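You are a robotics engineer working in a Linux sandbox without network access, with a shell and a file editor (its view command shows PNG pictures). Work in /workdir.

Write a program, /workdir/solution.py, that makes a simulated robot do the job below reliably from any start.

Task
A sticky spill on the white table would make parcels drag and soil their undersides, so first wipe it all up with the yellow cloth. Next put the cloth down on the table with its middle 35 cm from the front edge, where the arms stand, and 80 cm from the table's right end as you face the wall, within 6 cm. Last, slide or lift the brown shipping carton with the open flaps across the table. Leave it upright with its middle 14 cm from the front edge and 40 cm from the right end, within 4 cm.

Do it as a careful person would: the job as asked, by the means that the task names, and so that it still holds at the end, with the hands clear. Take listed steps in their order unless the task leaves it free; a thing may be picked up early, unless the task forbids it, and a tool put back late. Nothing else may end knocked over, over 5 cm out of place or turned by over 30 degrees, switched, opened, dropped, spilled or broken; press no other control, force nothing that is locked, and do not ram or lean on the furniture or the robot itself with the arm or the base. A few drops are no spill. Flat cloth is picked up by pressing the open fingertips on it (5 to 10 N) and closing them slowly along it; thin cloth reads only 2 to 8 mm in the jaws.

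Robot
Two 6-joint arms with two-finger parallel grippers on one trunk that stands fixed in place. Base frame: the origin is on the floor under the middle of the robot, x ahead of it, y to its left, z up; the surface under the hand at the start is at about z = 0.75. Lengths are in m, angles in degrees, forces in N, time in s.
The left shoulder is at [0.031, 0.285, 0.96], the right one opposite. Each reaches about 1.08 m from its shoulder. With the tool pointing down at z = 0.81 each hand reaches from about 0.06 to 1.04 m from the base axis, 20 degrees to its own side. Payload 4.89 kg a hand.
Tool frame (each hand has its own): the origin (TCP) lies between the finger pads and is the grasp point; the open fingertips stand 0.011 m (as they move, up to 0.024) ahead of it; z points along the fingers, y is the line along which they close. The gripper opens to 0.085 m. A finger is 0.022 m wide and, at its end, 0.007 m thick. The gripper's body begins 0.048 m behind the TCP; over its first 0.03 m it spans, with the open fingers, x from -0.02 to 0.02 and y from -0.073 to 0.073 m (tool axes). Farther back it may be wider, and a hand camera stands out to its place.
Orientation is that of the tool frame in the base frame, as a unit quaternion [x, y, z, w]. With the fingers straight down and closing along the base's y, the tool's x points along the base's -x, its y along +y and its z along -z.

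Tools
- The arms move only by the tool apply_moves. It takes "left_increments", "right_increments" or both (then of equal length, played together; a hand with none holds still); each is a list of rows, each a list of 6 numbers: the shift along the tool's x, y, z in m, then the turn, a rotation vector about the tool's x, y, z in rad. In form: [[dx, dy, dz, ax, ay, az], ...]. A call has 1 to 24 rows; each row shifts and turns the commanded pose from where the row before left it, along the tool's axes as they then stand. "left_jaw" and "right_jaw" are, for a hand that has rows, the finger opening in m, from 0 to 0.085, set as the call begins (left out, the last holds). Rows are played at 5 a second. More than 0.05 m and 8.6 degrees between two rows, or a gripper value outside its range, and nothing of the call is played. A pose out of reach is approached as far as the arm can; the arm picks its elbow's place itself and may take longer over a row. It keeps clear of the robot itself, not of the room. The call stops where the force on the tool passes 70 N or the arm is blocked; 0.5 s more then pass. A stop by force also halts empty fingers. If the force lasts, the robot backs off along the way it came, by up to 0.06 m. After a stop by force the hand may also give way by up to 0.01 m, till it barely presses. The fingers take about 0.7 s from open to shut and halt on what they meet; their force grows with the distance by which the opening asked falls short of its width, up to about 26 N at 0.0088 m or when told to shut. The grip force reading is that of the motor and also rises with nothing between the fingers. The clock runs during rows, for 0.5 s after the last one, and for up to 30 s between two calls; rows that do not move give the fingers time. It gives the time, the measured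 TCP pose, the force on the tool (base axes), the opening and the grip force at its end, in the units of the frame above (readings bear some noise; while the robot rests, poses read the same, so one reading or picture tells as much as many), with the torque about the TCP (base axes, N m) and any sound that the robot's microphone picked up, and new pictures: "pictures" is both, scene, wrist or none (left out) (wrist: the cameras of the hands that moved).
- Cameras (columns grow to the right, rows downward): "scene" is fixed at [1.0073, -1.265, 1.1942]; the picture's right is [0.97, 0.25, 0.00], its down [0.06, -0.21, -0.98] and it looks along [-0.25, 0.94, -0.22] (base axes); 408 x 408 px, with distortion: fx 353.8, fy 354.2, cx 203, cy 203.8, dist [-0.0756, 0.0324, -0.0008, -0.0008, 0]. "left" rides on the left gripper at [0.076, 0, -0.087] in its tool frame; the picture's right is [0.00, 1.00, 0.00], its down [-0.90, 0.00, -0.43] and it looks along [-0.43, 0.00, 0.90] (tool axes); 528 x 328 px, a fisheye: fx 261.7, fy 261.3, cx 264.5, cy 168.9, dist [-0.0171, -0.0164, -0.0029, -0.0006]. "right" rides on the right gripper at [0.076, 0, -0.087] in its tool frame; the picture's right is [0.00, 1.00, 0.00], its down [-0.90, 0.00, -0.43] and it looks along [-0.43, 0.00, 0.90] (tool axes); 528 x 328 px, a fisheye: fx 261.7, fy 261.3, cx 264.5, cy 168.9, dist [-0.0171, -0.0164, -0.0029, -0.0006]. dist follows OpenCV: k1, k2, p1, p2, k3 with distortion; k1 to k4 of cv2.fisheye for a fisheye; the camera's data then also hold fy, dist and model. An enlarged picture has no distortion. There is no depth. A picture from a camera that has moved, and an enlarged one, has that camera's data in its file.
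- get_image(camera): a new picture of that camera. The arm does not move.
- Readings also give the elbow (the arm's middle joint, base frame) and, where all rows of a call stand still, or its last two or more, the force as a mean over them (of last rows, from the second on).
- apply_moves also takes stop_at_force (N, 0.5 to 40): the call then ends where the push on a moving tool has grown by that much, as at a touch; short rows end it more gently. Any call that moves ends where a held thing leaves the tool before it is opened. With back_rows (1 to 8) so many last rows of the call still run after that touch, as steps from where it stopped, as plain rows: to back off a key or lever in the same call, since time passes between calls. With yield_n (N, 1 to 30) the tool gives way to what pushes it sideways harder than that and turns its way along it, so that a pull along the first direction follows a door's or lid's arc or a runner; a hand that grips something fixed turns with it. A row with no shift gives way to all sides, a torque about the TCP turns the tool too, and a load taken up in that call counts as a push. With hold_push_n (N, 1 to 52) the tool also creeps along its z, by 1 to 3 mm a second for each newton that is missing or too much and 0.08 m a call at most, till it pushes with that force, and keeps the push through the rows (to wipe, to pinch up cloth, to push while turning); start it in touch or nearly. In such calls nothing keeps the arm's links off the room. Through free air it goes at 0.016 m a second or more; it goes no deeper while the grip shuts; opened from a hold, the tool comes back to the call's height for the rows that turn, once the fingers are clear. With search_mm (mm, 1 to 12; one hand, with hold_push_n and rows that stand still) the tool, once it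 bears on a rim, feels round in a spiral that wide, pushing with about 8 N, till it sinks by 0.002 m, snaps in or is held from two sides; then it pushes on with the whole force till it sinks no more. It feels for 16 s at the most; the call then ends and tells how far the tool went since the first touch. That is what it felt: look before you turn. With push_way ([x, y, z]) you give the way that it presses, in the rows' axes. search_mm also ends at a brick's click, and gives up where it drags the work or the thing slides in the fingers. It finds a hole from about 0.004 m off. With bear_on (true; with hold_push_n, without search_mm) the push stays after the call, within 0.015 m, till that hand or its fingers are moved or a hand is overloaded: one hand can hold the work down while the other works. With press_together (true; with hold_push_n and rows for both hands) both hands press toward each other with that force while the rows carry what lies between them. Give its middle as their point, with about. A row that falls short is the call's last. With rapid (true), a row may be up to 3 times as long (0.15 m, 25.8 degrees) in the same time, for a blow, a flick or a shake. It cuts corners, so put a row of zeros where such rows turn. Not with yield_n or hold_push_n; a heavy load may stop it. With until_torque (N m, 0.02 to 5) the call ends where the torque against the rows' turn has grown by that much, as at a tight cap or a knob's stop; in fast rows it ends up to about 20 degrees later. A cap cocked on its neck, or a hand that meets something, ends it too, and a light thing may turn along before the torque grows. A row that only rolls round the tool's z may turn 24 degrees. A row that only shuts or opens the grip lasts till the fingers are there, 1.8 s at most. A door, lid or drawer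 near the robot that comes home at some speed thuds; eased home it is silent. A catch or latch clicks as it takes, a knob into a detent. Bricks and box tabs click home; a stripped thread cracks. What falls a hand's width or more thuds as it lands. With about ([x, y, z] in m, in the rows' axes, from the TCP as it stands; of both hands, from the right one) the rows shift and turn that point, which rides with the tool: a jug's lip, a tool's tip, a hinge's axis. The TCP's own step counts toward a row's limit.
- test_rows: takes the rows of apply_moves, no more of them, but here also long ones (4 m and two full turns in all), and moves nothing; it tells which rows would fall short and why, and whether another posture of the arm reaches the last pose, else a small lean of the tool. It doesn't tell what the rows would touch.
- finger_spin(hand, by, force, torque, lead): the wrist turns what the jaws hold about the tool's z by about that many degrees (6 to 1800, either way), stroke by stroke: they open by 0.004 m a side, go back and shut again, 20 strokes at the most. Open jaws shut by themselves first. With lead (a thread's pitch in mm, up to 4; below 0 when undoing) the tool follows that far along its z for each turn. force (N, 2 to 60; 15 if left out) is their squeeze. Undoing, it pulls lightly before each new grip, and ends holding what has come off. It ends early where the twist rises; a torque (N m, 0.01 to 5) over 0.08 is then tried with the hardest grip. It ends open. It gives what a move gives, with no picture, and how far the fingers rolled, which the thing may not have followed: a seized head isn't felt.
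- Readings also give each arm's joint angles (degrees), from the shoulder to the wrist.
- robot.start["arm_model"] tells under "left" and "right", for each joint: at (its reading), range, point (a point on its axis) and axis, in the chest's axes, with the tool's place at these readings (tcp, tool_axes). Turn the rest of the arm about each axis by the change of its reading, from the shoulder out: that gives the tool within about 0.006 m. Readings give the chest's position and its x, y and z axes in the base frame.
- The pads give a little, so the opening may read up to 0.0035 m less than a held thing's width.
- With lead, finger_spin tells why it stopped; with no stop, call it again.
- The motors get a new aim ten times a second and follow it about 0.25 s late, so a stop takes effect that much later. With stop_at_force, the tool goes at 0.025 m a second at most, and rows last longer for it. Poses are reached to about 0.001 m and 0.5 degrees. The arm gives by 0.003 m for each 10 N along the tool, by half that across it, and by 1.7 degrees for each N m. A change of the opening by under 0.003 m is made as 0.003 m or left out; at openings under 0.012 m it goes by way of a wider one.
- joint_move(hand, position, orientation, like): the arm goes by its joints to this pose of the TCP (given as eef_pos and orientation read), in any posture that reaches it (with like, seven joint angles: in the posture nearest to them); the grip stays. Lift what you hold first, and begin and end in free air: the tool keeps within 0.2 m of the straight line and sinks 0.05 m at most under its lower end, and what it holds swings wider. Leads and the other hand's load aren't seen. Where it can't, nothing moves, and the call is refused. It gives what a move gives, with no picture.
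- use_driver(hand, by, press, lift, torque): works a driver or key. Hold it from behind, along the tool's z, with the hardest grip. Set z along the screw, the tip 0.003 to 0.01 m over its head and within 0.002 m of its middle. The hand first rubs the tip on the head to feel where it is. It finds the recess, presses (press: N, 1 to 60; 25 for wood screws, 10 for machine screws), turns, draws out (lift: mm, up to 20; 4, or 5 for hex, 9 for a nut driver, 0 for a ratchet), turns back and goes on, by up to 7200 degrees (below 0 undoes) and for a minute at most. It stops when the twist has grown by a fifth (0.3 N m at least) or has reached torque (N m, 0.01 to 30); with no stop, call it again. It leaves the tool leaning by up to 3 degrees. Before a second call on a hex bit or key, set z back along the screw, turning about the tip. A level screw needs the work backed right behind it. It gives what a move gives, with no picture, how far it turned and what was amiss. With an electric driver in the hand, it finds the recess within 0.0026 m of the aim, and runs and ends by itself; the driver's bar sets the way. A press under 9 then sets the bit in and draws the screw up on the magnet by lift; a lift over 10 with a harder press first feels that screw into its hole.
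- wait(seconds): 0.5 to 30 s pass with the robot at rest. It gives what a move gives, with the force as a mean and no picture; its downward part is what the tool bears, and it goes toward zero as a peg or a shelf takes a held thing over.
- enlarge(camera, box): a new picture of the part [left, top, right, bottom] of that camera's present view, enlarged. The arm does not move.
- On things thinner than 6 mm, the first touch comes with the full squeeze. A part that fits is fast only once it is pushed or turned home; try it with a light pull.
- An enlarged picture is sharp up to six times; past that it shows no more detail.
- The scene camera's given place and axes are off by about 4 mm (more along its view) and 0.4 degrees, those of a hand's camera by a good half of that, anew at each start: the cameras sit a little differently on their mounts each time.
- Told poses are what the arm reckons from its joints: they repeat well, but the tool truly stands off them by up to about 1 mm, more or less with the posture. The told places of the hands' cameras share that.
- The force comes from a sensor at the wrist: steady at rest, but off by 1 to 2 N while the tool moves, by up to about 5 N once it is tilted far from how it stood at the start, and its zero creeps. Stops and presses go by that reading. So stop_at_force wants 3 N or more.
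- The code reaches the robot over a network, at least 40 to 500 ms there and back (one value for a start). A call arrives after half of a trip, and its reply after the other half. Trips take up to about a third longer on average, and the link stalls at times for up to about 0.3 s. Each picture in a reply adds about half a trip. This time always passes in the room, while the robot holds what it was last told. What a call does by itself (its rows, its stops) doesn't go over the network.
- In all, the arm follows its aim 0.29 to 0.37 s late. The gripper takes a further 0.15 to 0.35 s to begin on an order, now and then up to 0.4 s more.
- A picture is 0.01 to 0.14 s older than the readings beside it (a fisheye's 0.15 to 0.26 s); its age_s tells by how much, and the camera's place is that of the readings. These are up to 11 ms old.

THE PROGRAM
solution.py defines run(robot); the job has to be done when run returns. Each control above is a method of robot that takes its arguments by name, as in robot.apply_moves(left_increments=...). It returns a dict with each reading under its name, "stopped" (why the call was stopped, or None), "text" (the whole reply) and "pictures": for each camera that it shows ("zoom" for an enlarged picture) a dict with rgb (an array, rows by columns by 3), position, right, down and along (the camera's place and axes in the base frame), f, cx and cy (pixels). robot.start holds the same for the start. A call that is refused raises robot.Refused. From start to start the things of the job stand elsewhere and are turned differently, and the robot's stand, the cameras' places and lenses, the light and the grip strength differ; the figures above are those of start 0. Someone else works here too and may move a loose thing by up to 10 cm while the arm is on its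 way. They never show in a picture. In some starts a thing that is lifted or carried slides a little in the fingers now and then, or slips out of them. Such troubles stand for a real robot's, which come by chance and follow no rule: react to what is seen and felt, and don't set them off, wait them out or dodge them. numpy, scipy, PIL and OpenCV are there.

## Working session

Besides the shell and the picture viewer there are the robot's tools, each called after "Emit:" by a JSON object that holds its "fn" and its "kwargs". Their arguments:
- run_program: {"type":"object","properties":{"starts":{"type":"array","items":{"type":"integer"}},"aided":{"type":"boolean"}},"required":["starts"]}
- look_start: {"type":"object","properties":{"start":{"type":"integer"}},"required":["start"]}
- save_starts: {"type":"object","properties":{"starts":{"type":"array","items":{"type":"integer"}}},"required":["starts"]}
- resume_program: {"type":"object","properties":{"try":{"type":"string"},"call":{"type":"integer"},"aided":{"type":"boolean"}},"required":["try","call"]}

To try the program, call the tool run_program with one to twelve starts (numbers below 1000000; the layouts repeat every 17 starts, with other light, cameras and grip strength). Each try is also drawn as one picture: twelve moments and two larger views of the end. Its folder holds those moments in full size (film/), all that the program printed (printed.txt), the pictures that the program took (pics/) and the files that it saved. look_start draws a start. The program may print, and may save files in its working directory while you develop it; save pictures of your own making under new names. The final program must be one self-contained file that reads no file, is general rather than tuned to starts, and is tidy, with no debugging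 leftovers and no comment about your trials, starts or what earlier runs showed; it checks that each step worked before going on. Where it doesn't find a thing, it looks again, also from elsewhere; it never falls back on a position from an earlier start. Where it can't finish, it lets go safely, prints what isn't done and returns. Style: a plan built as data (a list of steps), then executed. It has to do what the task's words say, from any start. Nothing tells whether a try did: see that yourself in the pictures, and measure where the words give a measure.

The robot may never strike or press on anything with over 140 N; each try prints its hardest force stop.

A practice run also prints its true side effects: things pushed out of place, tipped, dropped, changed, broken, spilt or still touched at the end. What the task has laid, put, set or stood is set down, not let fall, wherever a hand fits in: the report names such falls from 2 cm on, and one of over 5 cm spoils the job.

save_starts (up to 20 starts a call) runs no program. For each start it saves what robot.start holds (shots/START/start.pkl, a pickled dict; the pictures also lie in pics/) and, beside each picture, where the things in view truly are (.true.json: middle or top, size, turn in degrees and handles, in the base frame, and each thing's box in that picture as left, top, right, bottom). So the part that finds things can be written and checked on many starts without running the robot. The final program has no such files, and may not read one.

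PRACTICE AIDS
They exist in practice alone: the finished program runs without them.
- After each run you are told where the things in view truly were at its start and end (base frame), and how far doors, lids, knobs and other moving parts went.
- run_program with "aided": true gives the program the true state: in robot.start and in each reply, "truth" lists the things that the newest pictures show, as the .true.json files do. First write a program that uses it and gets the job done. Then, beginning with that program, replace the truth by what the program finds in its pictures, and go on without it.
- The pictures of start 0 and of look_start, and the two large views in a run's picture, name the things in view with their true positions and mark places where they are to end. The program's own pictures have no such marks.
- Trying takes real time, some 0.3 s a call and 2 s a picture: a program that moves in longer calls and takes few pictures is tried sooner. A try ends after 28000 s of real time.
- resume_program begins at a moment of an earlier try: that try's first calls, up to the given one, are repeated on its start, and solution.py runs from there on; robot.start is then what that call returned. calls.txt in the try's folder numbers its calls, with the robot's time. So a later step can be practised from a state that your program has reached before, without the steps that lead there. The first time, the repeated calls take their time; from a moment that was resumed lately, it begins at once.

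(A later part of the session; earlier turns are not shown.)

View /workdir/dev/o.png

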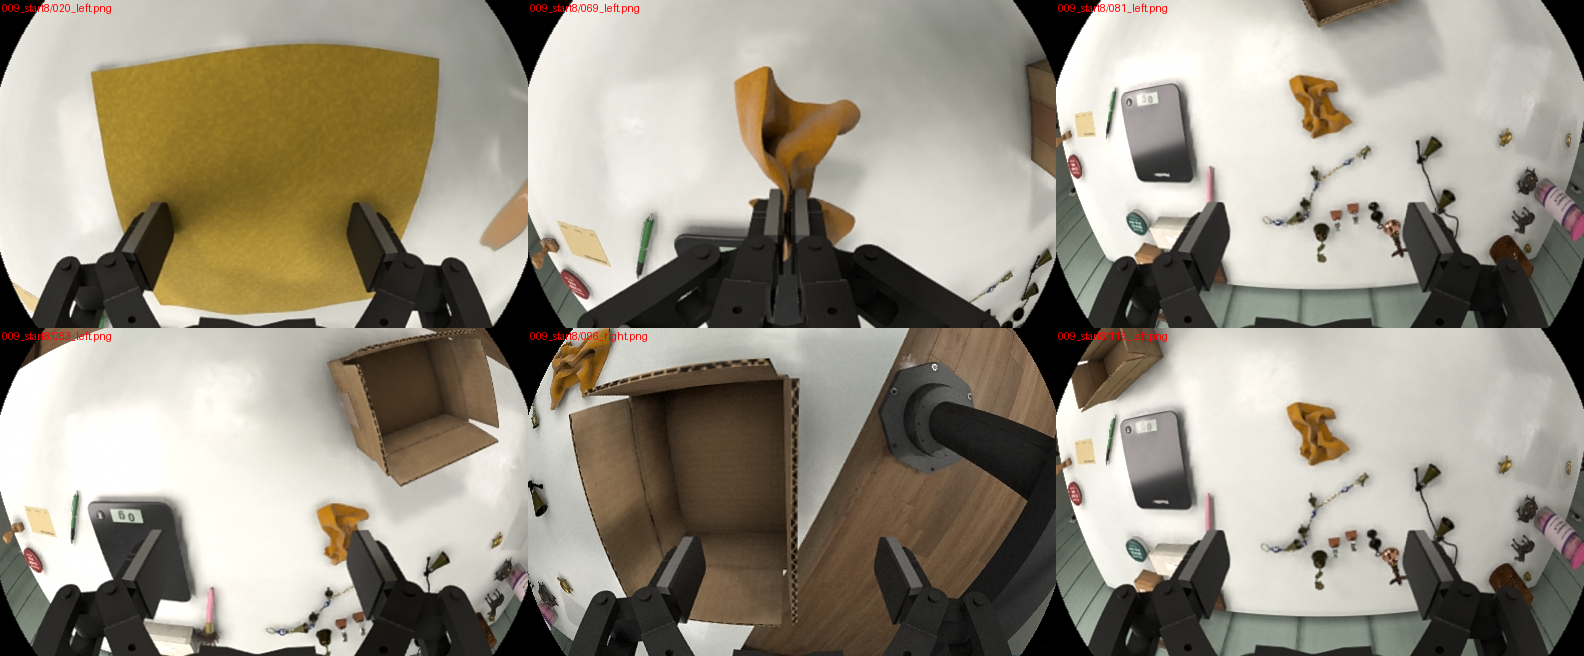

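```bash
cd /workdir && cat dev/mk.sh && cat dev/wrap.py && cat dev/main.py
```

```text
#!/bin/bash
cd /workdir; if [ "$1" = dbg ]; then cat dev/main.py dev/wrap.py > solution.py; else cp dev/main.py solution.py; fi


_run = run
class _Log:
    def __init__(s, r): s.r=r; s.start=r.start; s.Refused=r.Refused; s.last={}; s.n=0; s.note(r.start)
    def note(s,o):
        for t in o.get('truth') or []:
            if 'centre' not in t: continue
            c=np.array(t['centre']); n=t['name']
            if n in s.last and np.abs(c-s.last[n]).max()>0.004 and 'flap' not in n: print('      TRUE',n,s.last[n],'->',c,t.get('yaw',''),t.get('tilt',''))
            if n not in s.last or np.abs(c-s.last[n]).max()>0.004: s.last[n]=c
    def apply_moves(s,**k):
        o=s.r.apply_moves(**k); s.n+=1
        h='left' if 'left_increments' in k else 'right'
        ex=[l for l in o['text'].split('\n') if not l.startswith(('left','right','time','chest','stopped'))]
        print(f"   #{s.n} t{o['time']} {h} n{len(k[h+'_increments'])}",{a:b for a,b in k.items() if 'incr' not in a},o[h+'_eef_pos'],'F',o[h+'_contact_force'],'w',o[h+'_gripper_width'],(o['stopped'] or '')[:150],ex or '')
        s.note(o); return o
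def run(robot):
    log=_Log(robot)
    _run(log)
    import sys
    sys.stdout.flush(); print('.'*10)
"""Wipe up the spill, put the cloth down, then slide the carton across the table.

The hands always point down, so a pose is (x, y, z, yaw) in the base frame, in
metres and degrees. Everything is found in the hand cameras' pictures, which are
redrawn as maps of the table's plane. PLAN, at the end, lists the steps.
"""

from collections import namedtuple
from itertools import product

import cv2
import numpy as np
from scipy import ndimage
from scipy.spatial.transform import Rotation

# The task: places as (from the front edge, from the right end), and the largest
# measured miss that is accepted, which leaves room for the cameras' error.
CLOTH_GOAL, CLOTH_MISS = (0.35, 0.80), 0.045
CARTON_GOAL, CARTON_MISS = (0.14, 0.40), 0.02

# The things.
TABLE_Z = 0.75
CARTON_HALF = np.array([0.084, 0.064])
WALL_HEIGHT, FLAP_TOP, FLAP_LEAN = 0.064, 0.127, 0.006
CLOTH_RADIUS = 0.065                      # of the cloth when it is pinched up

# The robot.
HANDS = ("left", "right")
ARM_SPAN, ARM_OFFSET = 0.817, 0.127       # upper arm plus forearm; the wrist's side step
WRIST_IN, WRIST_UP = 0.10, 0.242          # the forearm's end, from a TCP that points down
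MAX_STRETCH, MAX_TWIST = 0.985, 140.0
JAW_OPEN, TIP_OPEN, TIP_SHUT = 0.085, 0.011, 0.024
HAND_DISCS = np.array([[0, 0, 0.045], [0, 0.05, 0.027], [0, -0.05, 0.027],
                       [0.076, 0, 0.03]])  # the hand from above: tool x, tool y, radius
MAX_ROWS, ROW_TURN = 24, 8.0

# Heights of the TCP, lengths of a row, and forces.
LOOK_Z, TRAVEL_Z, CARRY_Z = TABLE_Z + 0.39, TABLE_Z + 0.20, TABLE_Z + 0.125
FLAP_GRIP_Z = TABLE_Z + 0.096
FAST, GENTLE, SLOW, CREEP = 0.04, 0.02, 0.012, 0.005
TOUCH_N, PINCH_N, WIPE_N = 4.0, 7.0, 8.0
HAND_MARGIN = 0.015

# Where the hands wait, and pairs of places (left, right) from which they search.
PARK = {"left": (0.40, 0.58, LOOK_Z, 0.0), "right": (0.40, -0.58, LOOK_Z, 0.0)}
SEARCH = [((0.50, 0.28), (0.50, -0.35)), ((0.66, 0.18), (0.64, -0.28)),
          ((0.58, 0.55), (0.40, -0.55)), ((0.38, 0.20), (0.68, -0.55))]

# The map of the table's plane.
CELL, ORIGIN = 0.0025, np.array([0.15, -1.05])
GRID = ORIGIN + CELL * np.moveaxis(np.indices((400, 840)), 0, -1)


class Trouble(Exception):
    """A step did not go as it should."""


# --------------------------------------------------------------------- geometry

def heading(degrees):
    angle = np.radians(degrees)
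    return np.stack([np.cos(angle), np.sin(angle)], -1)


def bearing(vector):
    return np.degrees(np.arctan2(vector[1], vector[0]))


def turned(points, degrees):
    c, s = heading(degrees)
    return np.asarray(points) @ np.array([[c, s], [-s, c]])


def wrapped(degrees, about=0.0, period=360.0):
    return about + (degrees - about + period / 2) % period - period / 2


def distance(a, b):
    return float(np.linalg.norm(np.asarray(a)[:2] - np.asarray(b)[:2]))


def pointing_down(yaw):
    return Rotation.from_euler("z", yaw, degrees=True) * Rotation.from_quat([0, 1, 0, 0])


def subdivided(points, step):
    """The polyline through the points, in pieces of at most `step`."""
    points = np.asarray(points, float)
    out = [points[0]]
        out.extend(np.linspace(a, b, int(np.ceil(distance(a, b) / step)) + 1)[1:])
    return np.array(out)


def offsets(radius, step):
    """Shifts on a square lattice within the radius, the shortest first."""
    line = step * np.arange(-int(radius / step), int(radius / step) + 1)
    return sorted((np.array(p) for p in product(line, line) if np.hypot(*p) <= radius + 1e-9),
                  key=np.linalg.norm)


def inward_spiral(centre, radius, start, sense, pitch=0.014, step=0.009):
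    """A whole circle from the bearing `start` on, then a spiral to the centre."""
    points, swept = [], 0.0
    while radius > 0.004:
        points.append(centre + radius * heading(start + sense * swept))
        turn = min(np.degrees(step / radius), 45.0)
        swept += turn
        if swept > 360:
            radius -= pitch * turn / 360
    return np.array(points)


def value_at(field, points):
    index = np.round((np.asarray(points) - ORIGIN) / CELL).astype(int)
    index = np.clip(index, 0, np.array(field.shape) - 1)
    return field[index[..., 0], index[..., 1]]


def grown(mask, by):
    outside = np.uint8(~mask)
    return cv2.distanceTransform(outside, cv2.DIST_L2, 5) * CELL <= by


def blobs(mask, least_area):
    """The mask's connected parts of at least that area, the largest first."""
    _, labels, stats, _ = cv2.connectedComponentsWithStats(np.uint8(mask))
    areas = stats[1:, cv2.CC_STAT_AREA] * CELL ** 2
    return [labels == k + 1 for k in np.argsort(-areas) if areas[k] >= least_area]


def area(mask):
    return np.count_nonzero(mask) * CELL ** 2


def middle(mask):
    return GRID[mask].mean(0)


def overlap(a, b):
    return np.count_nonzero(a & b) / max(np.count_nonzero(a | b), 1)


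class Table:
    """The table's front right corner and the way from its front edge to the wall."""

    def __init__(self, corner, yaw):
        self.corner, self.yaw = corner, yaw
        self.top = self.inside(GRID) > 0.008

    def place(self, from_front, from_right):
        return self.corner + turned([from_front, from_right], self.yaw)

    def measure(self, points):
        return turned(np.asarray(points) - self.corner, -self.yaw)

    def inside(self, points):
        return self.measure(points).min(-1)


class Carton(namedtuple("Carton", "x y yaw")):
    """The open carton, upright on the table."""

    SIDES = np.array([[1, 0], [0, 1], [-1, 0], [0, -1]])
    CORNERS = np.array([[1, -1], [1, 1], [-1, 1], [-1, -1]])

    @property
    def middle(self):
        return np.array([self.x, self.y])

    def gap(self, points):
        """Signed distance from the carton, flaps included, as seen from above."""
        over = np.abs(turned(points - self.middle, -self.yaw)) - CARTON_HALF - FLAP_LEAN
        return np.linalg.norm(np.maximum(over, 0), axis=-1) + np.minimum(over.max(-1), 0)

    def room(self, points, yaw):
        """What a hand with the cloth, low at these points, has to spare beside the carton."""
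        points = np.asarray(points)
        discs = points[..., None, :] + turned(HAND_DISCS[:, :2] * [-1, 1], yaw)
        hand = (self.gap(discs) - HAND_DISCS[:, 2]).min(-1) - HAND_MARGIN
        return np.minimum(hand, self.gap(points) - CLOTH_RADIUS + FLAP_LEAN)

    def avoided(self, point, yaw):
        """The point, shifted away from the carton till a low hand has room there."""
        point = np.array(point, float)
        while self.room(point, yaw) < 0:
            around = point + 0.002 * heading(np.arange(0, 360, 10))
            point = around[np.argmax(self.gap(around))]
        return point

    def outline(self, eye, window=np.s_[0:GRID.shape[0], 0:GRID.shape[1]]):
        """The cells of the map (or of a window of it) that the carton hides from the eye."""
        def cells(local, height):
            scale = (eye[2] - TABLE_Z) / max(eye[2] - TABLE_Z - height, 0.03)
            spot = eye[:2] + scale * (self.middle + turned(local, self.yaw) - eye[:2])
            return (spot - GRID[window][0, 0])[:, ::-1] / CELL

        corners = self.CORNERS * CARTON_HALF
        foot, rim = cells(corners, 0.0), cells(corners, WALL_HEIGHT)
        faces = [np.vstack([foot, rim])]
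        for k, side in enumerate(self.SIDES):
            ends = [k, (k + 1) % 4]
            faces.append(np.vstack([rim[ends], cells(corners[ends] + FLAP_LEAN * side, FLAP_TOP)]))
        mask = np.zeros(GRID[window].shape[:2], np.uint8)
        for face in faces:
            cv2.fillConvexPoly(mask, cv2.convexHull(np.int32(face * 16)), 1, shift=4)
        return mask > 0

    def flap(self, k):
        """From the middle to flap k's middle, when the jaws hold that flap upright."""
        return turned(self.SIDES[k] * (CARTON_HALF - 0.003), self.yaw)


# ------------------------------------------------------------------- perception

def project(picture, points):
    """Columns, rows and angles off the axis of points in a fisheye picture."""
    rays = points - picture["position"]
    x, y, z = (rays @ picture[axis] for axis in ("right", "down", "along"))
    off = np.maximum(np.hypot(x, y), 1e-9)
    angle = np.arctan2(off, z)
    squared = np.minimum(angle, 1.3) ** 2
    scale = angle * np.polyval([*picture["dist"][::-1], 1.0], squared) / off
    return picture["cx"] + picture["f"] * x * scale, picture["cy"] + picture["fy"] * y * scale, angle


def own_hand(picture, position, orientation, opening, with_cloth):
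    """The pixels that the camera's own hand, and the cloth in it, cover."""
    w = opening / 2
    tip = TIP_SHUT - (TIP_SHUT - TIP_OPEN) * (opening / JAW_OPEN) ** 2
    parts = []
    for s in (1, -1):
        pad = list(product((-0.012, 0.012), (s * w, s * (w + 0.016)), (tip - 0.04, tip)))
        knuckle = list(product((-0.02, 0.02), (s * w, s * (w + 0.026)), (tip - 0.04,)))
        root = list(product((-0.02, 0.02), (s * 0.02, s * 0.073), (-0.055,)))
        parts += [pad, knuckle + root]
    parts.append(list(product((-0.03, 0.03), (-0.05, 0.05), (-0.055, -0.052))))
    if with_cloth:
        parts.append(list(product((-0.08, 0.08), (-0.045, 0.045), (0.015, 0.11))))
    mask = np.zeros(picture["rgb"].shape[:2], np.uint8)
    for part in parts:
        u, v, _ = project(picture, position + orientation.apply(part))
        cv2.fillConvexPoly(mask, cv2.convexHull(np.int32(np.c_[u, v])), 1)
    return cv2.dilate(mask, np.ones((13, 13), np.uint8))


class View:
    """A hand camera's picture as a map of the table's plane, sorted by colour."""

    def __init__(self, picture, covered):
        self.eye = np.asarray(picture["position"], float)
        image = cv2.GaussianBlur(np.float32(picture["rgb"]), (0, 0), 0.7)
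        plane = np.dstack([GRID, np.full(GRID.shape[:2], TABLE_Z)])
        u, v, angle = np.float32(project(picture, plane))
        self.seen = (angle < 1.02) & (cv2.remap(1 - covered, u, v, cv2.INTER_NEAREST) > 0)
        rgb = cv2.remap(image, u, v, cv2.INTER_LINEAR, borderMode=cv2.BORDER_REPLICATE)
        rgb = np.float32(np.maximum(rgb, 1.0) / self.white(rgb[self.seen]))
        self.hue, self.sat, self.val = cv2.split(cv2.cvtColor(rgb, cv2.COLOR_RGB2HSV))
        self.tint = (rgb[..., 0] - rgb[..., 2]) / (rgb[..., 0] + rgb[..., 2])
        self.bare = self.seen & (self.sat < 0.18) & (self.val > 0.45)
        self.warm = self.seen & (self.sat > 0.2) & (self.hue > 10) & (self.hue < 60)
        self.yellow = self.warm & (self.hue > 38) & (self.sat > 0.4) & (self.val > 0.4)
        self.brown = self.warm & ~self.yellow & (self.val < 0.95)

    @staticmethod
    def white(colours):
        """The table's colour: the median of what is bright and nearly grey."""
        high = colours.max(1)
        grey = colours.min(1) > 0.75 * high
        if np.count_nonzero(grey) < 100:
            raise Trouble("a picture shows no white table")
        return np.median(colours[grey & (high >= 0.6 * np.percentile(high[grey], 90))], axis=0)


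def edge_points(view, axis):
    """Where the table's white begins, along the map's x (axis 0) or y (axis 1)."""
    parts = blobs(ndimage.binary_opening(view.bare & (view.val > 0.55), iterations=2), 0.02)
    if not parts:
        return np.empty((0, 2))
    white, seen, val, grid = (np.moveaxis(a, axis, 0) for a in (parts[0], view.seen, view.val, GRID))
    first, line = white.argmax(0), np.arange(white.shape[1])
    before, after = np.maximum(first - 4, 0), np.minimum(first + 4, len(white) - 1)
    sharp = (first > 4) & seen[before, line] & (val[before, line] < 0.7 * val[after, line])
    return grid[first[sharp], line[sharp]]


def densest(values, width=0.006):
    """Which of the values lie in their densest band."""
    ordered = np.sort(values)
    counts = np.searchsorted(ordered, ordered + 2 * width) - np.arange(len(ordered))
    return np.abs(values - ordered[counts.argmax()] - width) <= width


def find_table(views):
    front, end = (np.vstack([edge_points(view, axis) for view in views]) for axis in (0, 1))
    if min(len(front), len(end)) == 0:
        return None
    bands = (densest(front @ heading(yaw)) for yaw in np.arange(-20, 20.1, 0.5))
    front = front[max(bands, key=np.count_nonzero)]
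    if np.ptp(front[:, 1]) < 0.5:
        return None
    yaw = -np.degrees(np.arctan(np.polyfit(front[:, 1], front[:, 0], 1)[0]))
    end = end[densest(end @ heading(yaw + 90))]
    if len(end) < 40:
        return None
    corner = [np.median(front @ heading(yaw)), np.median(end @ heading(yaw + 90))]
    return Table(turned(corner, yaw), yaw)


def fit_carton(view, table, guesses):
    """The carton whose outline best covers brown and spares white, from the best guesses on."""
    centre = np.int32((np.mean(guesses, axis=0)[:2] - ORIGIN) / CELL)
    window = tuple(slice(max(c - 150, 0), c + 150) for c in centre)
    gain = np.where(table.top, np.int8(view.brown) - np.int8(view.bare), 0)[window]

    def score(carton):
        return gain[carton.outline(view.eye, window)].sum()

    def refined(best):
        for step in (0.008, 0.004, 0.002, 0.001):
            shifts = np.array(list(product((0, -step, step), repeat=3))) * [1, 1, 500]
            while (better := max((Carton(*(best + s)) for s in shifts), key=score)) != best:
                best = better
        return best

    return max(map(refined, sorted(guesses, key=score)[-3:]), key=score)


def find_carton(view, table):
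    """The carton, where the view shows most of it and it has the right shape."""
    for part in blobs(view.brown & table.top, 0.012)[:3]:
        shrink = 1 - WALL_HEIGHT / (view.eye[2] - TABLE_Z)
        centre = view.eye[:2] + shrink * (middle(part) - view.eye[:2])
< truncated lines 359-580 >
...self.table) for view in reversed(views))
        return next((carton for carton in cartons if carton is not None), None)

    def cloth_in(self, views):
        """The cloth's middle, from the newest view that shows all of it."""
        for view in reversed(views):
            cloth = find_cloth(view, self.table, self.carton)
            if cloth is not None and np.mean(view.seen[grown(cloth, 0.008)]) > 0.97:
                return middle(cloth)
        return None

    def everything_in(self, views):
        self.table = find_table(views)
        self.carton = self.table and self.carton_in(views)
        if self.carton is None:
            return None
        self.cloth = self.cloth_in(views)
        self.stains = find_spill(views, self.table, self.carton)
        return None if self.cloth is None or self.stains is None else views

    def survey(self):
        views = self.search(self.everything_in, "the table's edges, carton, cloth and spill")
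        self.wiped = np.zeros_like(self.stains)
        goal = self.table.place(*CLOTH_GOAL)
        self.free = free_distance([*views, self.arms.look_at(goal)], self.table, self.carton)
        places = (self.cloth, middle(self.stains), goal)
        self.hand = min(HANDS, key=lambda h: max(self.arms.stretch(h, p, CARRY_Z) for p in places))
        print(f"table corner {self.table.corner.round(3)}, cloth {self.cloth.round(3)}, spill "
              f"{middle(self.stains).round(3)}, carton {np.round(self.carton, 3)}")

    # The cloth.

    def roomy_yaw(self, hand, points, like):
        """A yaw that keeps a low hand clear of the carton at the points, near `like`."""
        points = np.atleast_2d(points)
        yaws = [yaw for yaw in range(-180, 181, 15) if self.arms.can_turn(hand, points[0], yaw)]
        return float(max(yaws, key=lambda yaw: np.minimum(self.carton.room(points, yaw), 0.015).mean()
                         - 2e-5 * abs(yaw - like)))

    def carry(self, hand, point, yaw):
        """Takes the cloth to above the point, hanging just clear of the table."""
        arms = self.arms
        arms.to_height(hand, CARRY_Z, GENTLE)
        start, end = arms.pose(hand), np.array([*point, CARRY_Z, yaw])
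        count = max(distance(start, end) / 0.015, abs(yaw - start[3]) / 6)
        poses = np.linspace(start, end, int(count) + 2)[1:]
        for pose in poses:
            pose[:2] = self.carton.avoided(pose[:2], pose[3])
        if np.linalg.norm(np.diff(np.vstack([start, poses])[:, :2], axis=0), axis=1).max() > 0.06:
            over = TABLE_Z + FLAP_TOP + 0.13
            poses = [(*arms.within_reach(hand, p, over), over, p[3]) for p in (start, end)] + [end]
        arms.move(hand, poses, GENTLE)

    def touch_table(self, hand, tip):
        self.arms.to_height(hand, TABLE_Z + tip + 0.025, GENTLE)
        if not self.arms.to_height(hand, TABLE_Z + tip - 0.02, CREEP, stop_at_force=TOUCH_N):
            raise Trouble("the fingers did not meet the table")

    def pinch_cloth(self, hand):
        """Presses the open fingertips on the cloth's middle, shuts them and lifts it."""
        arms = self.arms
        yaw = self.roomy_yaw(hand, self.cloth, 0.0)
        aim = self.carton.avoided(self.cloth, yaw)
        arms.make_way_for(hand)
        arms.travel(hand, (*aim, CARRY_Z, yaw))
        above = arms.view(hand)
        cloth = find_cloth(above, self.table, self.carton)
        if cloth is None or distance(middle(cloth), self.cloth) > 0.02:
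            raise Trouble("the cloth is no longer where it was")
        self.touch_table(hand, TIP_OPEN)
        below = arms.view(hand)
        if np.mean(below.warm[cloth & below.seen]) < 0.8:
            raise Trouble("the cloth is not under the fingers")
        arms.rest(hand, 3, hold_push_n=PINCH_N)
        for jaw in (0.07, 0.055, 0.04, 0.025, 0.01, 0.0):
            arms.rest(hand, 2, jaw, hold_push_n=PINCH_N)
        if not arms.grips(hand):
            raise Trouble("the fingers shut on nothing")
        arms.holds[hand] = "cloth"
        arms.to_height(hand, CARRY_Z, GENTLE)

    def lay_cloth(self, hand, point, leeway):
        """Lays the cloth down on the freest spot within the leeway of the point."""
        arms = self.arms
        spots = [p for p in point + offsets(leeway, 0.005)
                 if arms.stretch(hand, p, CARRY_Z) <= MAX_STRETCH]
        if not spots:
            raise Trouble("the cloth's place is out of reach")
        spot = max(spots, key=lambda p: min(value_at(self.free, p), self.carton.gap(p), 0.09)
                   - 0.3 * distance(p, point))
        yaw = self.roomy_yaw(hand, spot, arms.pose(hand)[3])
        self.carry(hand, self.carton.avoided(spot, yaw), yaw)
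        self.set_down(hand)

    def set_down(self, hand):
        """Lowers the cloth till it lies on the table, unpressed, and lets go of it."""
        self.arms.to_height(hand, TABLE_Z + TIP_SHUT + 0.025, SLOW)
        self.arms.to_height(hand, TABLE_Z + TIP_SHUT + 0.005, CREEP, stop_at_force=TOUCH_N)
        self.cloth = self.arms.pose(hand)[:2]
        self.arms.release(hand)
        self.arms.to_height(hand, CARRY_Z, GENTLE)

    def find_cloth_again(self):
        self.cloth = self.search(self.cloth_in, "the cloth", self.cloth)

    def take_cloth(self):
        arms, hand = self.arms, self.hand
        if arms.holds[hand] == "cloth":
            return
        self.find_cloth_again()
        if arms.stretch(hand, self.cloth, CARRY_Z) > MAX_STRETCH:
            other = HANDS[1 - HANDS.index(hand)]
            nearer = arms.within_reach(hand, self.cloth, TRAVEL_Z + 0.07)
            self.pinch_cloth(other)
            self.lay_cloth(other, nearer, 0.02)
            self.find_cloth_again()
        self.pinch_cloth(hand)

    def has_cloth(self):
        return self.arms.holds[self.hand] == "cloth" and self.arms.grips(self.hand)

    def put_cloth_down(self):
        self.lay_cloth(self.hand, self.table.place(*CLOTH_GOAL), 0.025)

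    def cloth_in_place(self):
        self.find_cloth_again()
        print(f"cloth at {self.table.measure(self.cloth).round(3)} from the front edge and right end")
        return distance(self.cloth, self.table.place(*CLOTH_GOAL)) <= CLOTH_MISS

    # The spill.

    def wipe(self):
        """Blots the stains, then wipes from outside them inward, so that nothing spreads."""
        if not self.stains.any():
            return
        arms, hand = self.arms, self.hand
        centre, radius = cv2.minEnclosingCircle(np.float32(GRID[self.stains]))
        centre, radius = np.array(centre), max(radius + 0.012, 0.025)
        start = bearing(self.carton.middle - centre)
        spirals = [inward_spiral(centre, radius, start, sense) for sense in (1, -1)]
        yaw = self.roomy_yaw(hand, spirals[0][:45], 0.0)
        self.wiped |= np.linalg.norm(GRID - centre, axis=-1) < radius
        if area(self.stains) > 0.001:
            self.carry(hand, self.carton.avoided(middle(self.stains), yaw), yaw)
            self.touch_table(hand, TIP_SHUT)
            arms.rest(hand, MAX_ROWS, hold_push_n=WIPE_N)
        for spiral in spirals:
            points = [self.carton.avoided(point, yaw) for point in spiral]
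            self.carry(hand, points[0], yaw)
            self.touch_table(hand, TIP_SHUT)
            z = arms.pose(hand)[2]
            arms.move(hand, [(*point, z, yaw) for point in points[1:]], GENTLE, hold_push_n=WIPE_N)

    def note_stains(self, view, apart):
        """Looks for what is left in and around the wiped place. True if nothing is."""
        region = grown(self.wiped, 0.07) & beside_carton(view, self.table, self.carton) & ~apart
        if np.mean(region[self.wiped]) < 0.7:
            raise Trouble("the wiped place is hidden")
        self.stains = find_stains(view, region)
        print(f"stains left: {area(self.stains) * 1e4:.1f} cm2")
        return not self.stains.any()

    def spill_gone(self):
        """Holds the cloth aside, away from the carton, and looks past it."""
        if not self.stains.any():
            return True
        hand, centre = self.hand, middle(self.wiped)

        def merit(side):
            spot = centre + 0.18 * heading(side)
            return (self.arms.stretch(hand, spot, CARRY_Z) <= MAX_STRETCH,
                    min(self.table.inside(spot), 0.08) + min(self.carton.gap(spot), 0.2)
                    - 1e-4 * abs(wrapped(side + 90, period=180)))

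        side = max(range(-180, 180, 15), key=merit)
        spot = centre + 0.18 * heading(side)
        self.carry(hand, spot, wrapped(side + 90, self.arms.azimuth(hand, spot), 180))
        return self.note_stains(self.arms.view(hand), np.zeros_like(self.wiped))

    def table_clean(self):
        """Looks at the wiped place from straight above, now that nothing hides it."""
        view = self.arms.look_at(middle(self.wiped), TRAVEL_Z + 0.06)
        cloth = find_cloth(view, self.table, self.carton)
        return self.note_stains(view, np.zeros_like(self.wiped) if cloth is None else grown(cloth, 0.015))

    # The carton.

    def find_carton_again(self):
        self.carton = self.search(self.carton_in, "the carton", self.carton.middle)

    def carton_route(self, free):
        """The way for the carton's middle that best keeps off other things and the edge."""
        table, carton = self.table, self.carton
        here, goal = table.measure(carton.middle), np.array(CARTON_GOAL)
        rim = subdivided(Carton.CORNERS[[0, 1, 2, 3, 0]] * CARTON_HALF, 0.01)
        body = turned(np.vstack([rim, rim * 0.66, rim * 0.33]), carton.yaw)
        routes = [[here, goal]] + [[here, (lane, here[1]), (lane, goal[1]), goal]
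                                   for lane in goal[0] + np.arange(-0.05, 0.051, 0.01)]
        routes = [np.array([table.place(*point) for point in route]) for route in routes]

        def cost(route):
            points = subdivided(route, 0.01)
            room = value_at(free, points[:, None] + body).min(1)
            over = np.maximum(-table.inside(points[:, None] + body).min(1), 0)
            return (np.maximum(0.04 - room, 0) ** 2 + over ** 2).sum() + 2e-5 * len(points)

        return subdivided(min(routes, key=cost), 0.05)

    def carton_grip(self, route):
        """The hand, flap and yaw that take the carton farthest along the route, most easily."""
        arms, grips = self.arms, []
        for hand, k in product(HANDS, range(4)):
            points = route + self.carton.flap(k)
            azimuth = np.mean([arms.azimuth(hand, point) for point in points[[0, -1]]])
            yaw = wrapped(bearing(self.carton.flap(k)) + 90, azimuth, 180)
            stretch = [arms.stretch(hand, point, TABLE_Z + FLAP_TOP + 0.03) for point in points]
            count = int(np.cumprod(np.less_equal(stretch, MAX_STRETCH)).sum())
            if count > 1:
                grips.append((count, -max(stretch[:count]), hand, k, yaw))
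        if not grips:
            raise Trouble("the carton is out of reach")
        count, _, hand, k, yaw = max(grips)
        return hand, k, yaw, route[:count]

    def slide_carton(self):
        """Takes a flap between the fingers and slides the carton along on the table."""
        arms = self.arms
        self.find_carton_again()
        views = [arms.look_at(self.table.place(*CARTON_GOAL)), arms.look_at(self.carton.middle)]
        route = self.carton_route(free_distance(views, self.table, self.carton))
        hand, k, yaw, route = self.carton_grip(route)
        above = TABLE_Z + FLAP_TOP + 0.03
        arms.make_way_for(hand)
        arms.travel(hand, (*(self.carton.middle + self.carton.flap(k)), above, yaw))
        seen = fit_carton(arms.view(hand), self.table, [self.carton])
        turn = wrapped(seen.yaw - self.carton.yaw)
        print("DBG", hand, k, yaw, route[[0, -1]], np.round(self.carton, 3), np.round(seen, 3))
        if distance(seen, self.carton) > 0.015 or abs(turn) > 10:
            raise Trouble("the carton is no longer where it was")
        if arms.to_height(hand, FLAP_GRIP_Z, CREEP, stop_at_force=TOUCH_N):
            raise Trouble("the hand met the carton too early")
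        for jaw in (0.05, 0.025, 0.012, 0.0):
            arms.rest(hand, 2, jaw)
        if not arms.grips(hand):
            raise Trouble("the fingers missed the flap")
        arms.holds[hand] = "carton"
        z = arms.pose(hand)[2]
        arms.move(hand, [(*(point + self.carton.flap(k)), z, yaw) for point in route[1:]], SLOW)
        self.carton = Carton(*route[-1], self.carton.yaw)
        arms.release(hand)
        arms.to_height(hand, above, GENTLE)

    def carton_in_place(self):
        self.find_carton_again()
        place = self.table.measure(self.carton.middle)
        print(f"carton at {place.round(3)} from the front edge and right end")
        return distance(place, CARTON_GOAL) <= CARTON_MISS

    # The end.

    def clear_hands(self):
        """Sets down whatever is held and takes both hands up and away."""
        for hand in sorted(HANDS, key=lambda h: self.arms.pose(h)[2]):
            if self.arms.holds[hand] == "cloth":
                self.set_down(hand)
            self.arms.park(hand)


# A step is done once its action has run and its check holds. If not, the plan
# goes back to the step named last, for at most `tries` goes at this step.
Step = namedtuple("Step", "name action check tries back_to")
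PLAN = [
    Step("find the things", Job.survey, None, 2, "find the things"),
    Step("pick up the cloth", Job.take_cloth, Job.has_cloth, 8, "pick up the cloth"),
    Step("wipe up the spill", Job.wipe, Job.spill_gone, 8, "pick up the cloth"),
    Step("put the cloth down", Job.put_cloth_down, Job.cloth_in_place, 5, "pick up the cloth"),
    Step("see that the table is clean", None, Job.table_clean, 3, "pick up the cloth"),
    Step("slide the carton", Job.slide_carton, Job.carton_in_place, 8, "slide the carton"),
    Step("see that the cloth is still in place", None, Job.cloth_in_place, 2, "pick up the cloth"),
    Step("clear the hands", Job.clear_hands, None, 3, "clear the hands"),
]


def attempt(robot, job, step):
    """Runs a step. Returns what went wrong, or None."""
    try:
        if step.action:
            step.action(job)
        if step.check and not step.check(job):
            return "the check failed"
    except (Trouble, robot.Refused) as trouble:
        return str(trouble)
    return None


def run(robot):
    job = Job(robot)
    names = [step.name for step in PLAN]
    failures = dict.fromkeys(names, 0)
    index = 0
    while index < len(PLAN):
        step = PLAN[index]
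        fault = attempt(robot, job, step)
        print(f"{step.name}: {fault or 'done'}")
        if fault is None:
            index += 1
            continue
        failures[step.name] += 1
        if failures[step.name] >= step.tries:
            attempt(robot, job, PLAN[-1])
            print("Not done: " + "; ".join(names[index:-1] or names[-1:]))
            return
        index = names.index(step.back_to)
    print("The job is done.")
```

```bash
cd /workdir; ls runs | tail -20; ls
```

```text
002_start0
003_start0
004_start0
005_start0
006_start0
007_start1
007_start8
009_start0
009_start2
009_start8
dev
pics
runs
shots
solution.py
start0
```

```bash
cd /workdir && sed -n 305,560p dev/main.py
```

```text
        return None
    corner = [np.median(front @ heading(yaw)), np.median(end @ heading(yaw + 90))]
    return Table(turned(corner, yaw), yaw)


def fit_carton(view, table, guesses):
    """The carton whose outline best covers brown and spares white, from the best guesses on."""
    centre = np.int32((np.mean(guesses, axis=0)[:2] - ORIGIN) / CELL)
    window = tuple(slice(max(c - 150, 0), c + 150) for c in centre)
    gain = np.where(table.top, np.int8(view.brown) - np.int8(view.bare), 0)[window]

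    def score(carton):
        return gain[carton.outline(view.eye, window)].sum()

    def refined(best):
        for step in (0.008, 0.004, 0.002, 0.001):
            shifts = np.array(list(product((0, -step, step), repeat=3))) * [1, 1, 500]
            while (better := max((Carton(*(best + s)) for s in shifts), key=score)) != best:
                best = better
        return best

    return max(map(refined, sorted(guesses, key=score)[-3:]), key=score)


def find_carton(view, table):
    """The carton, where the view shows most of it and it has the right shape."""
    for part in blobs(view.brown & table.top, 0.012)[:3]:
        shrink = 1 - WALL_HEIGHT / (view.eye[2] - TABLE_Z)
        centre = view.eye[:2] + shrink * (middle(part) - view.eye[:2])
        carton = fit_carton(view, table, [Carton(*(centre + shift), yaw) for shift in
                                          offsets(0.04, 0.02) for yaw in range(0, 180, 15)])
        outline = carton.outline(view.eye)
        shown = outline & view.seen & table.top
        if area(shown) > 0.7 * area(outline) and overlap(shown, part) > 0.75:
            return carton
    return None


def beside_carton(view, table, carton):
    """The part of the table that the view shows and the carton doesn't hide."""
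    return view.seen & table.top & ~grown(carton.outline(view.eye), 0.008)


def find_cloth(view, table, carton):
    """The cells of the cloth, which is yellow when dry and deep orange when wet."""
    coloured = view.yellow | (view.warm & (view.sat > 0.54) & (view.val > 0.3))
    coloured = ndimage.binary_closing(coloured, iterations=2) & beside_carton(view, table, carton)
    for part in blobs(ndimage.binary_opening(coloured, iterations=2), 0.003):
        if area(part) < 0.04 and np.median(view.val[part]) > 0.42:
            return ndimage.binary_fill_holes(part)
    return None


def find_spill(views, table, carton):
    """The cells of the largest tan patch that lies flat: two views show it in one place."""
    masks = [view.warm & (view.hue < 37) & (view.val > 0.55) for view in views]
    shown = [beside_carton(view, table, carton) for view in views]
    found = []
    for view, mask, clear in zip(views, masks, shown):
        for part in blobs(ndimage.binary_opening(mask & clear), 0.0003):
            around = grown(part, 0.012)
            tan = np.median(view.hue[part]) < 35 and np.median(view.sat[part]) < 0.56
            flat = any(overlap(part, other & around) > 0.55
                       for other in masks if other is not mask)
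            if tan and flat and np.mean(clear[around]) > 0.9:
                found.append(ndimage.binary_fill_holes(part))
    return max(found, key=area, default=None)


def find_stains(view, region):
    """The cells in the region that are more orange than the table around them."""
    level = np.uint8(np.clip(view.tint * 400 + 128, 0, 255))
    lift = (np.float32(level) - cv2.medianBlur(level, 17)) / 400
    tinted = view.seen & ((lift > 0.04) | (view.tint > 0.12))
    stains = np.zeros_like(region)
    for part in blobs(tinted & grown(region, 0.01), 3 * CELL ** 2):
        if np.mean(region[part]) > 0.9:
            stains |= part
    return stains


def free_distance(views, table, carton):
    """For each cell, how far it is to the nearest thing other than the carton."""
    shown = np.any([beside_carton(view, table, carton) for view in views], axis=0)
    taken = shown & ~np.any([view.bare for view in views], axis=0)
    taken = np.any([np.zeros_like(taken), *blobs(taken, 5 * CELL ** 2)], axis=0)
    return cv2.distanceTransform(np.uint8(~taken), cv2.DIST_L2, 5) * CELL


# ----------------------------------------------------------------------- motion

class Arms:
    """Moves the hands through poses in the base frame and keeps the last readings."""

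    def __init__(self, robot):
        self.robot, self.reading = robot, robot.start
        chest = np.array(robot.start["chest position"])
        self.shoulder = {hand: chest + robot.start["arm_model"][hand]["point"][0] for hand in HANDS}
        self.holds = dict.fromkeys(HANDS)

    def frame(self, hand):
        return (np.array(self.reading[f"{hand}_eef_pos"], float),
                Rotation.from_quat(self.reading[f"{hand}_orientation"]))

    def pose(self, hand):
        position, orientation = self.frame(hand)
        yaw = bearing(orientation.apply([-1, 0, 0]))
        return np.r_[position, wrapped(yaw, self.azimuth(hand, position))]

    def opening(self, hand):
        return self.reading[f"{hand}_gripper_width"]

    def grips(self, hand):
        return 0.001 < self.opening(hand) < 0.02

    def azimuth(self, hand, point):
        return bearing(np.asarray(point)[:2] - self.shoulder[hand][:2])

    def stretch(self, hand, point, z):
        """The share of its length that the arm needs for this place of the TCP."""
        out = np.sqrt(max(distance(point, self.shoulder[hand]) ** 2 - ARM_OFFSET ** 2, 0))
        return np.hypot(out - WRIST_IN, z + WRIST_UP - self.shoulder[hand][2]) / ARM_SPAN

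    def within_reach(self, hand, point, z):
        """The point, drawn toward the shoulder as far as the arm's length asks."""
        point = np.array(point[:2], float)
        while self.stretch(hand, point, z) > MAX_STRETCH - 0.005:
            point -= 0.005 * heading(self.azimuth(hand, point))
        return point

    def can_turn(self, hand, point, yaw):
        return abs(yaw - self.azimuth(hand, point)) <= MAX_TWIST

    def rows(self, hand, poses, step):
        """Increments in the tool's own axes that lead through the poses."""
        position, orientation = self.frame(hand)
        rows, start = [], self.pose(hand)
        for end in np.asarray(poses, float):
            count = max(np.linalg.norm(end[:3] - start[:3]) / step, abs(end[3] - start[3]) / ROW_TURN)
            for pose in np.linspace(start, end, max(int(np.ceil(count)), 1) + 1)[1:]:
                turn = (orientation.inv() * pointing_down(pose[3])).as_rotvec()
                turn *= min(1.0, np.radians(ROW_TURN + 0.4) / max(np.linalg.norm(turn), 1e-9))
                rows.append([*orientation.inv().apply(pose[:3] - position), *turn])
                position, orientation = pose[:3], orientation * Rotation.from_rotvec(turn)
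            start = end
        return np.array(rows).tolist()

    def play(self, hand, rows, **options):
        """Plays rows. True if they ended at a touch that was asked for; other stops raise."""
        for first in range(0, len(rows), MAX_ROWS):
            self.reading = self.robot.apply_moves(
                **{f"{hand}_increments": rows[first:first + MAX_ROWS]}, **options)
            if self.holds[hand] and not self.grips(hand):
                lost, self.holds[hand] = self.holds[hand], None
                raise Trouble(f"the {lost} has left the {hand} hand")
            if self.reading["stopped"]:
                if "stop_at_force" not in options:
                    raise Trouble(self.reading["stopped"])
                return True
        return False

    def move(self, hand, poses, step=FAST, **options):
        """Moves through the poses. True if it ended at a touch."""
        if self.play(hand, self.rows(hand, poses, step), **options):
            return True
        if distance(self.pose(hand), poses[-1]) > 0.02:
            raise Trouble(f"the {hand} hand fell short of its aim")
        return False

    def to_height(self, hand, z, step=FAST, **options):
        x, y, _, yaw = self.pose(hand)
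        return self.move(hand, [(x, y, z, yaw)], step, **options)

    def rest(self, hand, rows, jaw=None, **options):
        if jaw is not None:
            options[f"{hand}_jaw"] = jaw
        self.play(hand, [[0.0] * 6] * rows, **options)

    def release(self, hand):
        self.holds[hand] = None
        for jaw in (0.03, JAW_OPEN):
            self.rest(hand, 3, jaw)

    def travel(self, hand, pose):
        """Takes an empty hand to the pose, above everything that stands on the table."""
        if self.opening(hand) < JAW_OPEN - 0.005:
            self.release(hand)
        here, poses = self.pose(hand), [pose]
        if pose[2] < TRAVEL_Z:
            poses.insert(0, (*self.within_reach(hand, pose, TRAVEL_Z), TRAVEL_Z, pose[3]))
        if here[2] < TRAVEL_Z - 0.005:
            poses.insert(0, (*self.within_reach(hand, here, TRAVEL_Z), TRAVEL_Z, here[3]))
        self.move(hand, poses)

    def park(self, hand):
        if np.linalg.norm(self.pose(hand)[:3] - PARK[hand][:3]) > 0.02:
            self.travel(hand, PARK[hand])

    def make_way_for(self, hand):
        self.park(HANDS[1 - HANDS.index(hand)])

    def view(self, hand):
        """A picture taken once the hand has come to rest."""
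        self.rest(hand, 1, pictures="wrist")
        picture = self.reading["pictures"][hand]
        return View(picture, own_hand(picture, *self.frame(hand), self.opening(hand),
                                      self.holds[hand] == "cloth"))

    def look_at(self, point, z=LOOK_Z):
        """A view from above the point, by the nearer hand."""
        hand = min(HANDS, key=lambda h: distance(point, self.shoulder[h]))
        self.make_way_for(hand)
        self.travel(hand, (*self.within_reach(hand, point, z), z, 0.0))
        return self.view(hand)


# -------------------------------------------------------------------- the steps

class Job:
    """What is known of the table and its things, and the steps that change it."""

    def __init__(self, robot):
        self.arms = Arms(robot)
        self.table = self.carton = None
        self.cloth = None       # its middle, where it was last seen lying
        self.stains = None      # the cells that still have to be wiped
        self.wiped = None       # the cells that the cloth has been over
        self.free = None        # each cell's distance from the things around
        self.hand = None        # the hand for the cloth

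    # Finding things.

    def search(self, find, what, near=None):
        """Looks from one place after another till `find` makes something of the views."""
        shifts = [] if near is None else [(0, 0), (-0.07, 0.07), (0.07, -0.07)]
        for shift in shifts:
            found = find([self.arms.look_at(near + shift)])
            if found is not None:
                return found
        views = []
        for places in SEARCH:
            for hand in sorted(HANDS, key=lambda h: abs(self.arms.pose(h)[1])):
                self.arms.travel(hand, (*places[HANDS.index(hand)], LOOK_Z, 0.0))
            views += [self.arms.view(hand) for hand in HANDS]
            found = find(views)
            if found is not None:
                return found
        raise Trouble(f"can't find {what}")

    def carton_in(self, views):
        cartons = (find_carton(view, self.table) for view in reversed(views))
        return next((carton for carton in cartons if carton is not None), None)

    def cloth_in(self, views):
        """The cloth's middle, from the newest view that shows all of it."""
        for view in reversed(views):
```

```bash
cd /workdir && python - <<'E'
import re
s=open('dev/main.py').read()
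s=s.replace('''        print("DBG", hand, k, yaw, route[[0, -1]], np.round(self.carton, 3), np.round(seen, 3))\n''','')
open('dev/main.py','w').write(s)
E
cat > dev/wrap.py <<'E'


_run = run
import builtins as _b
_F=open('log.txt','w')
def _log(*a):
    _b.print(*a,file=_F); _F.flush()
def print(*a):
    _b.print(*a); _log('>>',*a)
class _Log:
    def __init__(s, r): s.r=r; s.start=r.start; s.Refused=r.Refused; s.last={}; s.n=0; s.note(r.start)
    def note(s,o):
        for t in o.get('truth') or []:
            if 'centre' not in t: continue
            c=np.array(t['centre']); n=t['name']
            if 'cow bell' in n or 'flap' in n: continue
            if n in s.last and np.abs(c-s.last[n]).max()>0.004: _log('      TRUE',n,s.last[n],'->',c,t.get('yaw',''),t.get('tilt',''))
            if n not in s.last or np.abs(c-s.last[n]).max()>0.004: s.last[n]=c
    def apply_moves(s,**k):
        o=s.r.apply_moves(**k); s.n+=1
        h='left' if 'left_increments' in k else 'right'
        ex=[l for l in o['text'].split('\n') if not l.startswith(('left','right','time','chest','stopped','truth'))]
        _log(f"   #{s.n} t{o['time']} {h} n{len(k[h+'_increments'])}",{a:b for a,b in k.items() if 'incr' not in a},o[h+'_eef_pos'],'F',o[h+'_contact_force'],'w',o[h+'_gripper_width'],(o['stopped'] or '')[:150],str(ex or '')[:200])
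        s.note(o); return o
def run(robot):
    _run(_Log(robot))
E
dev/mk.sh dbg
```

```text
(no output)
```

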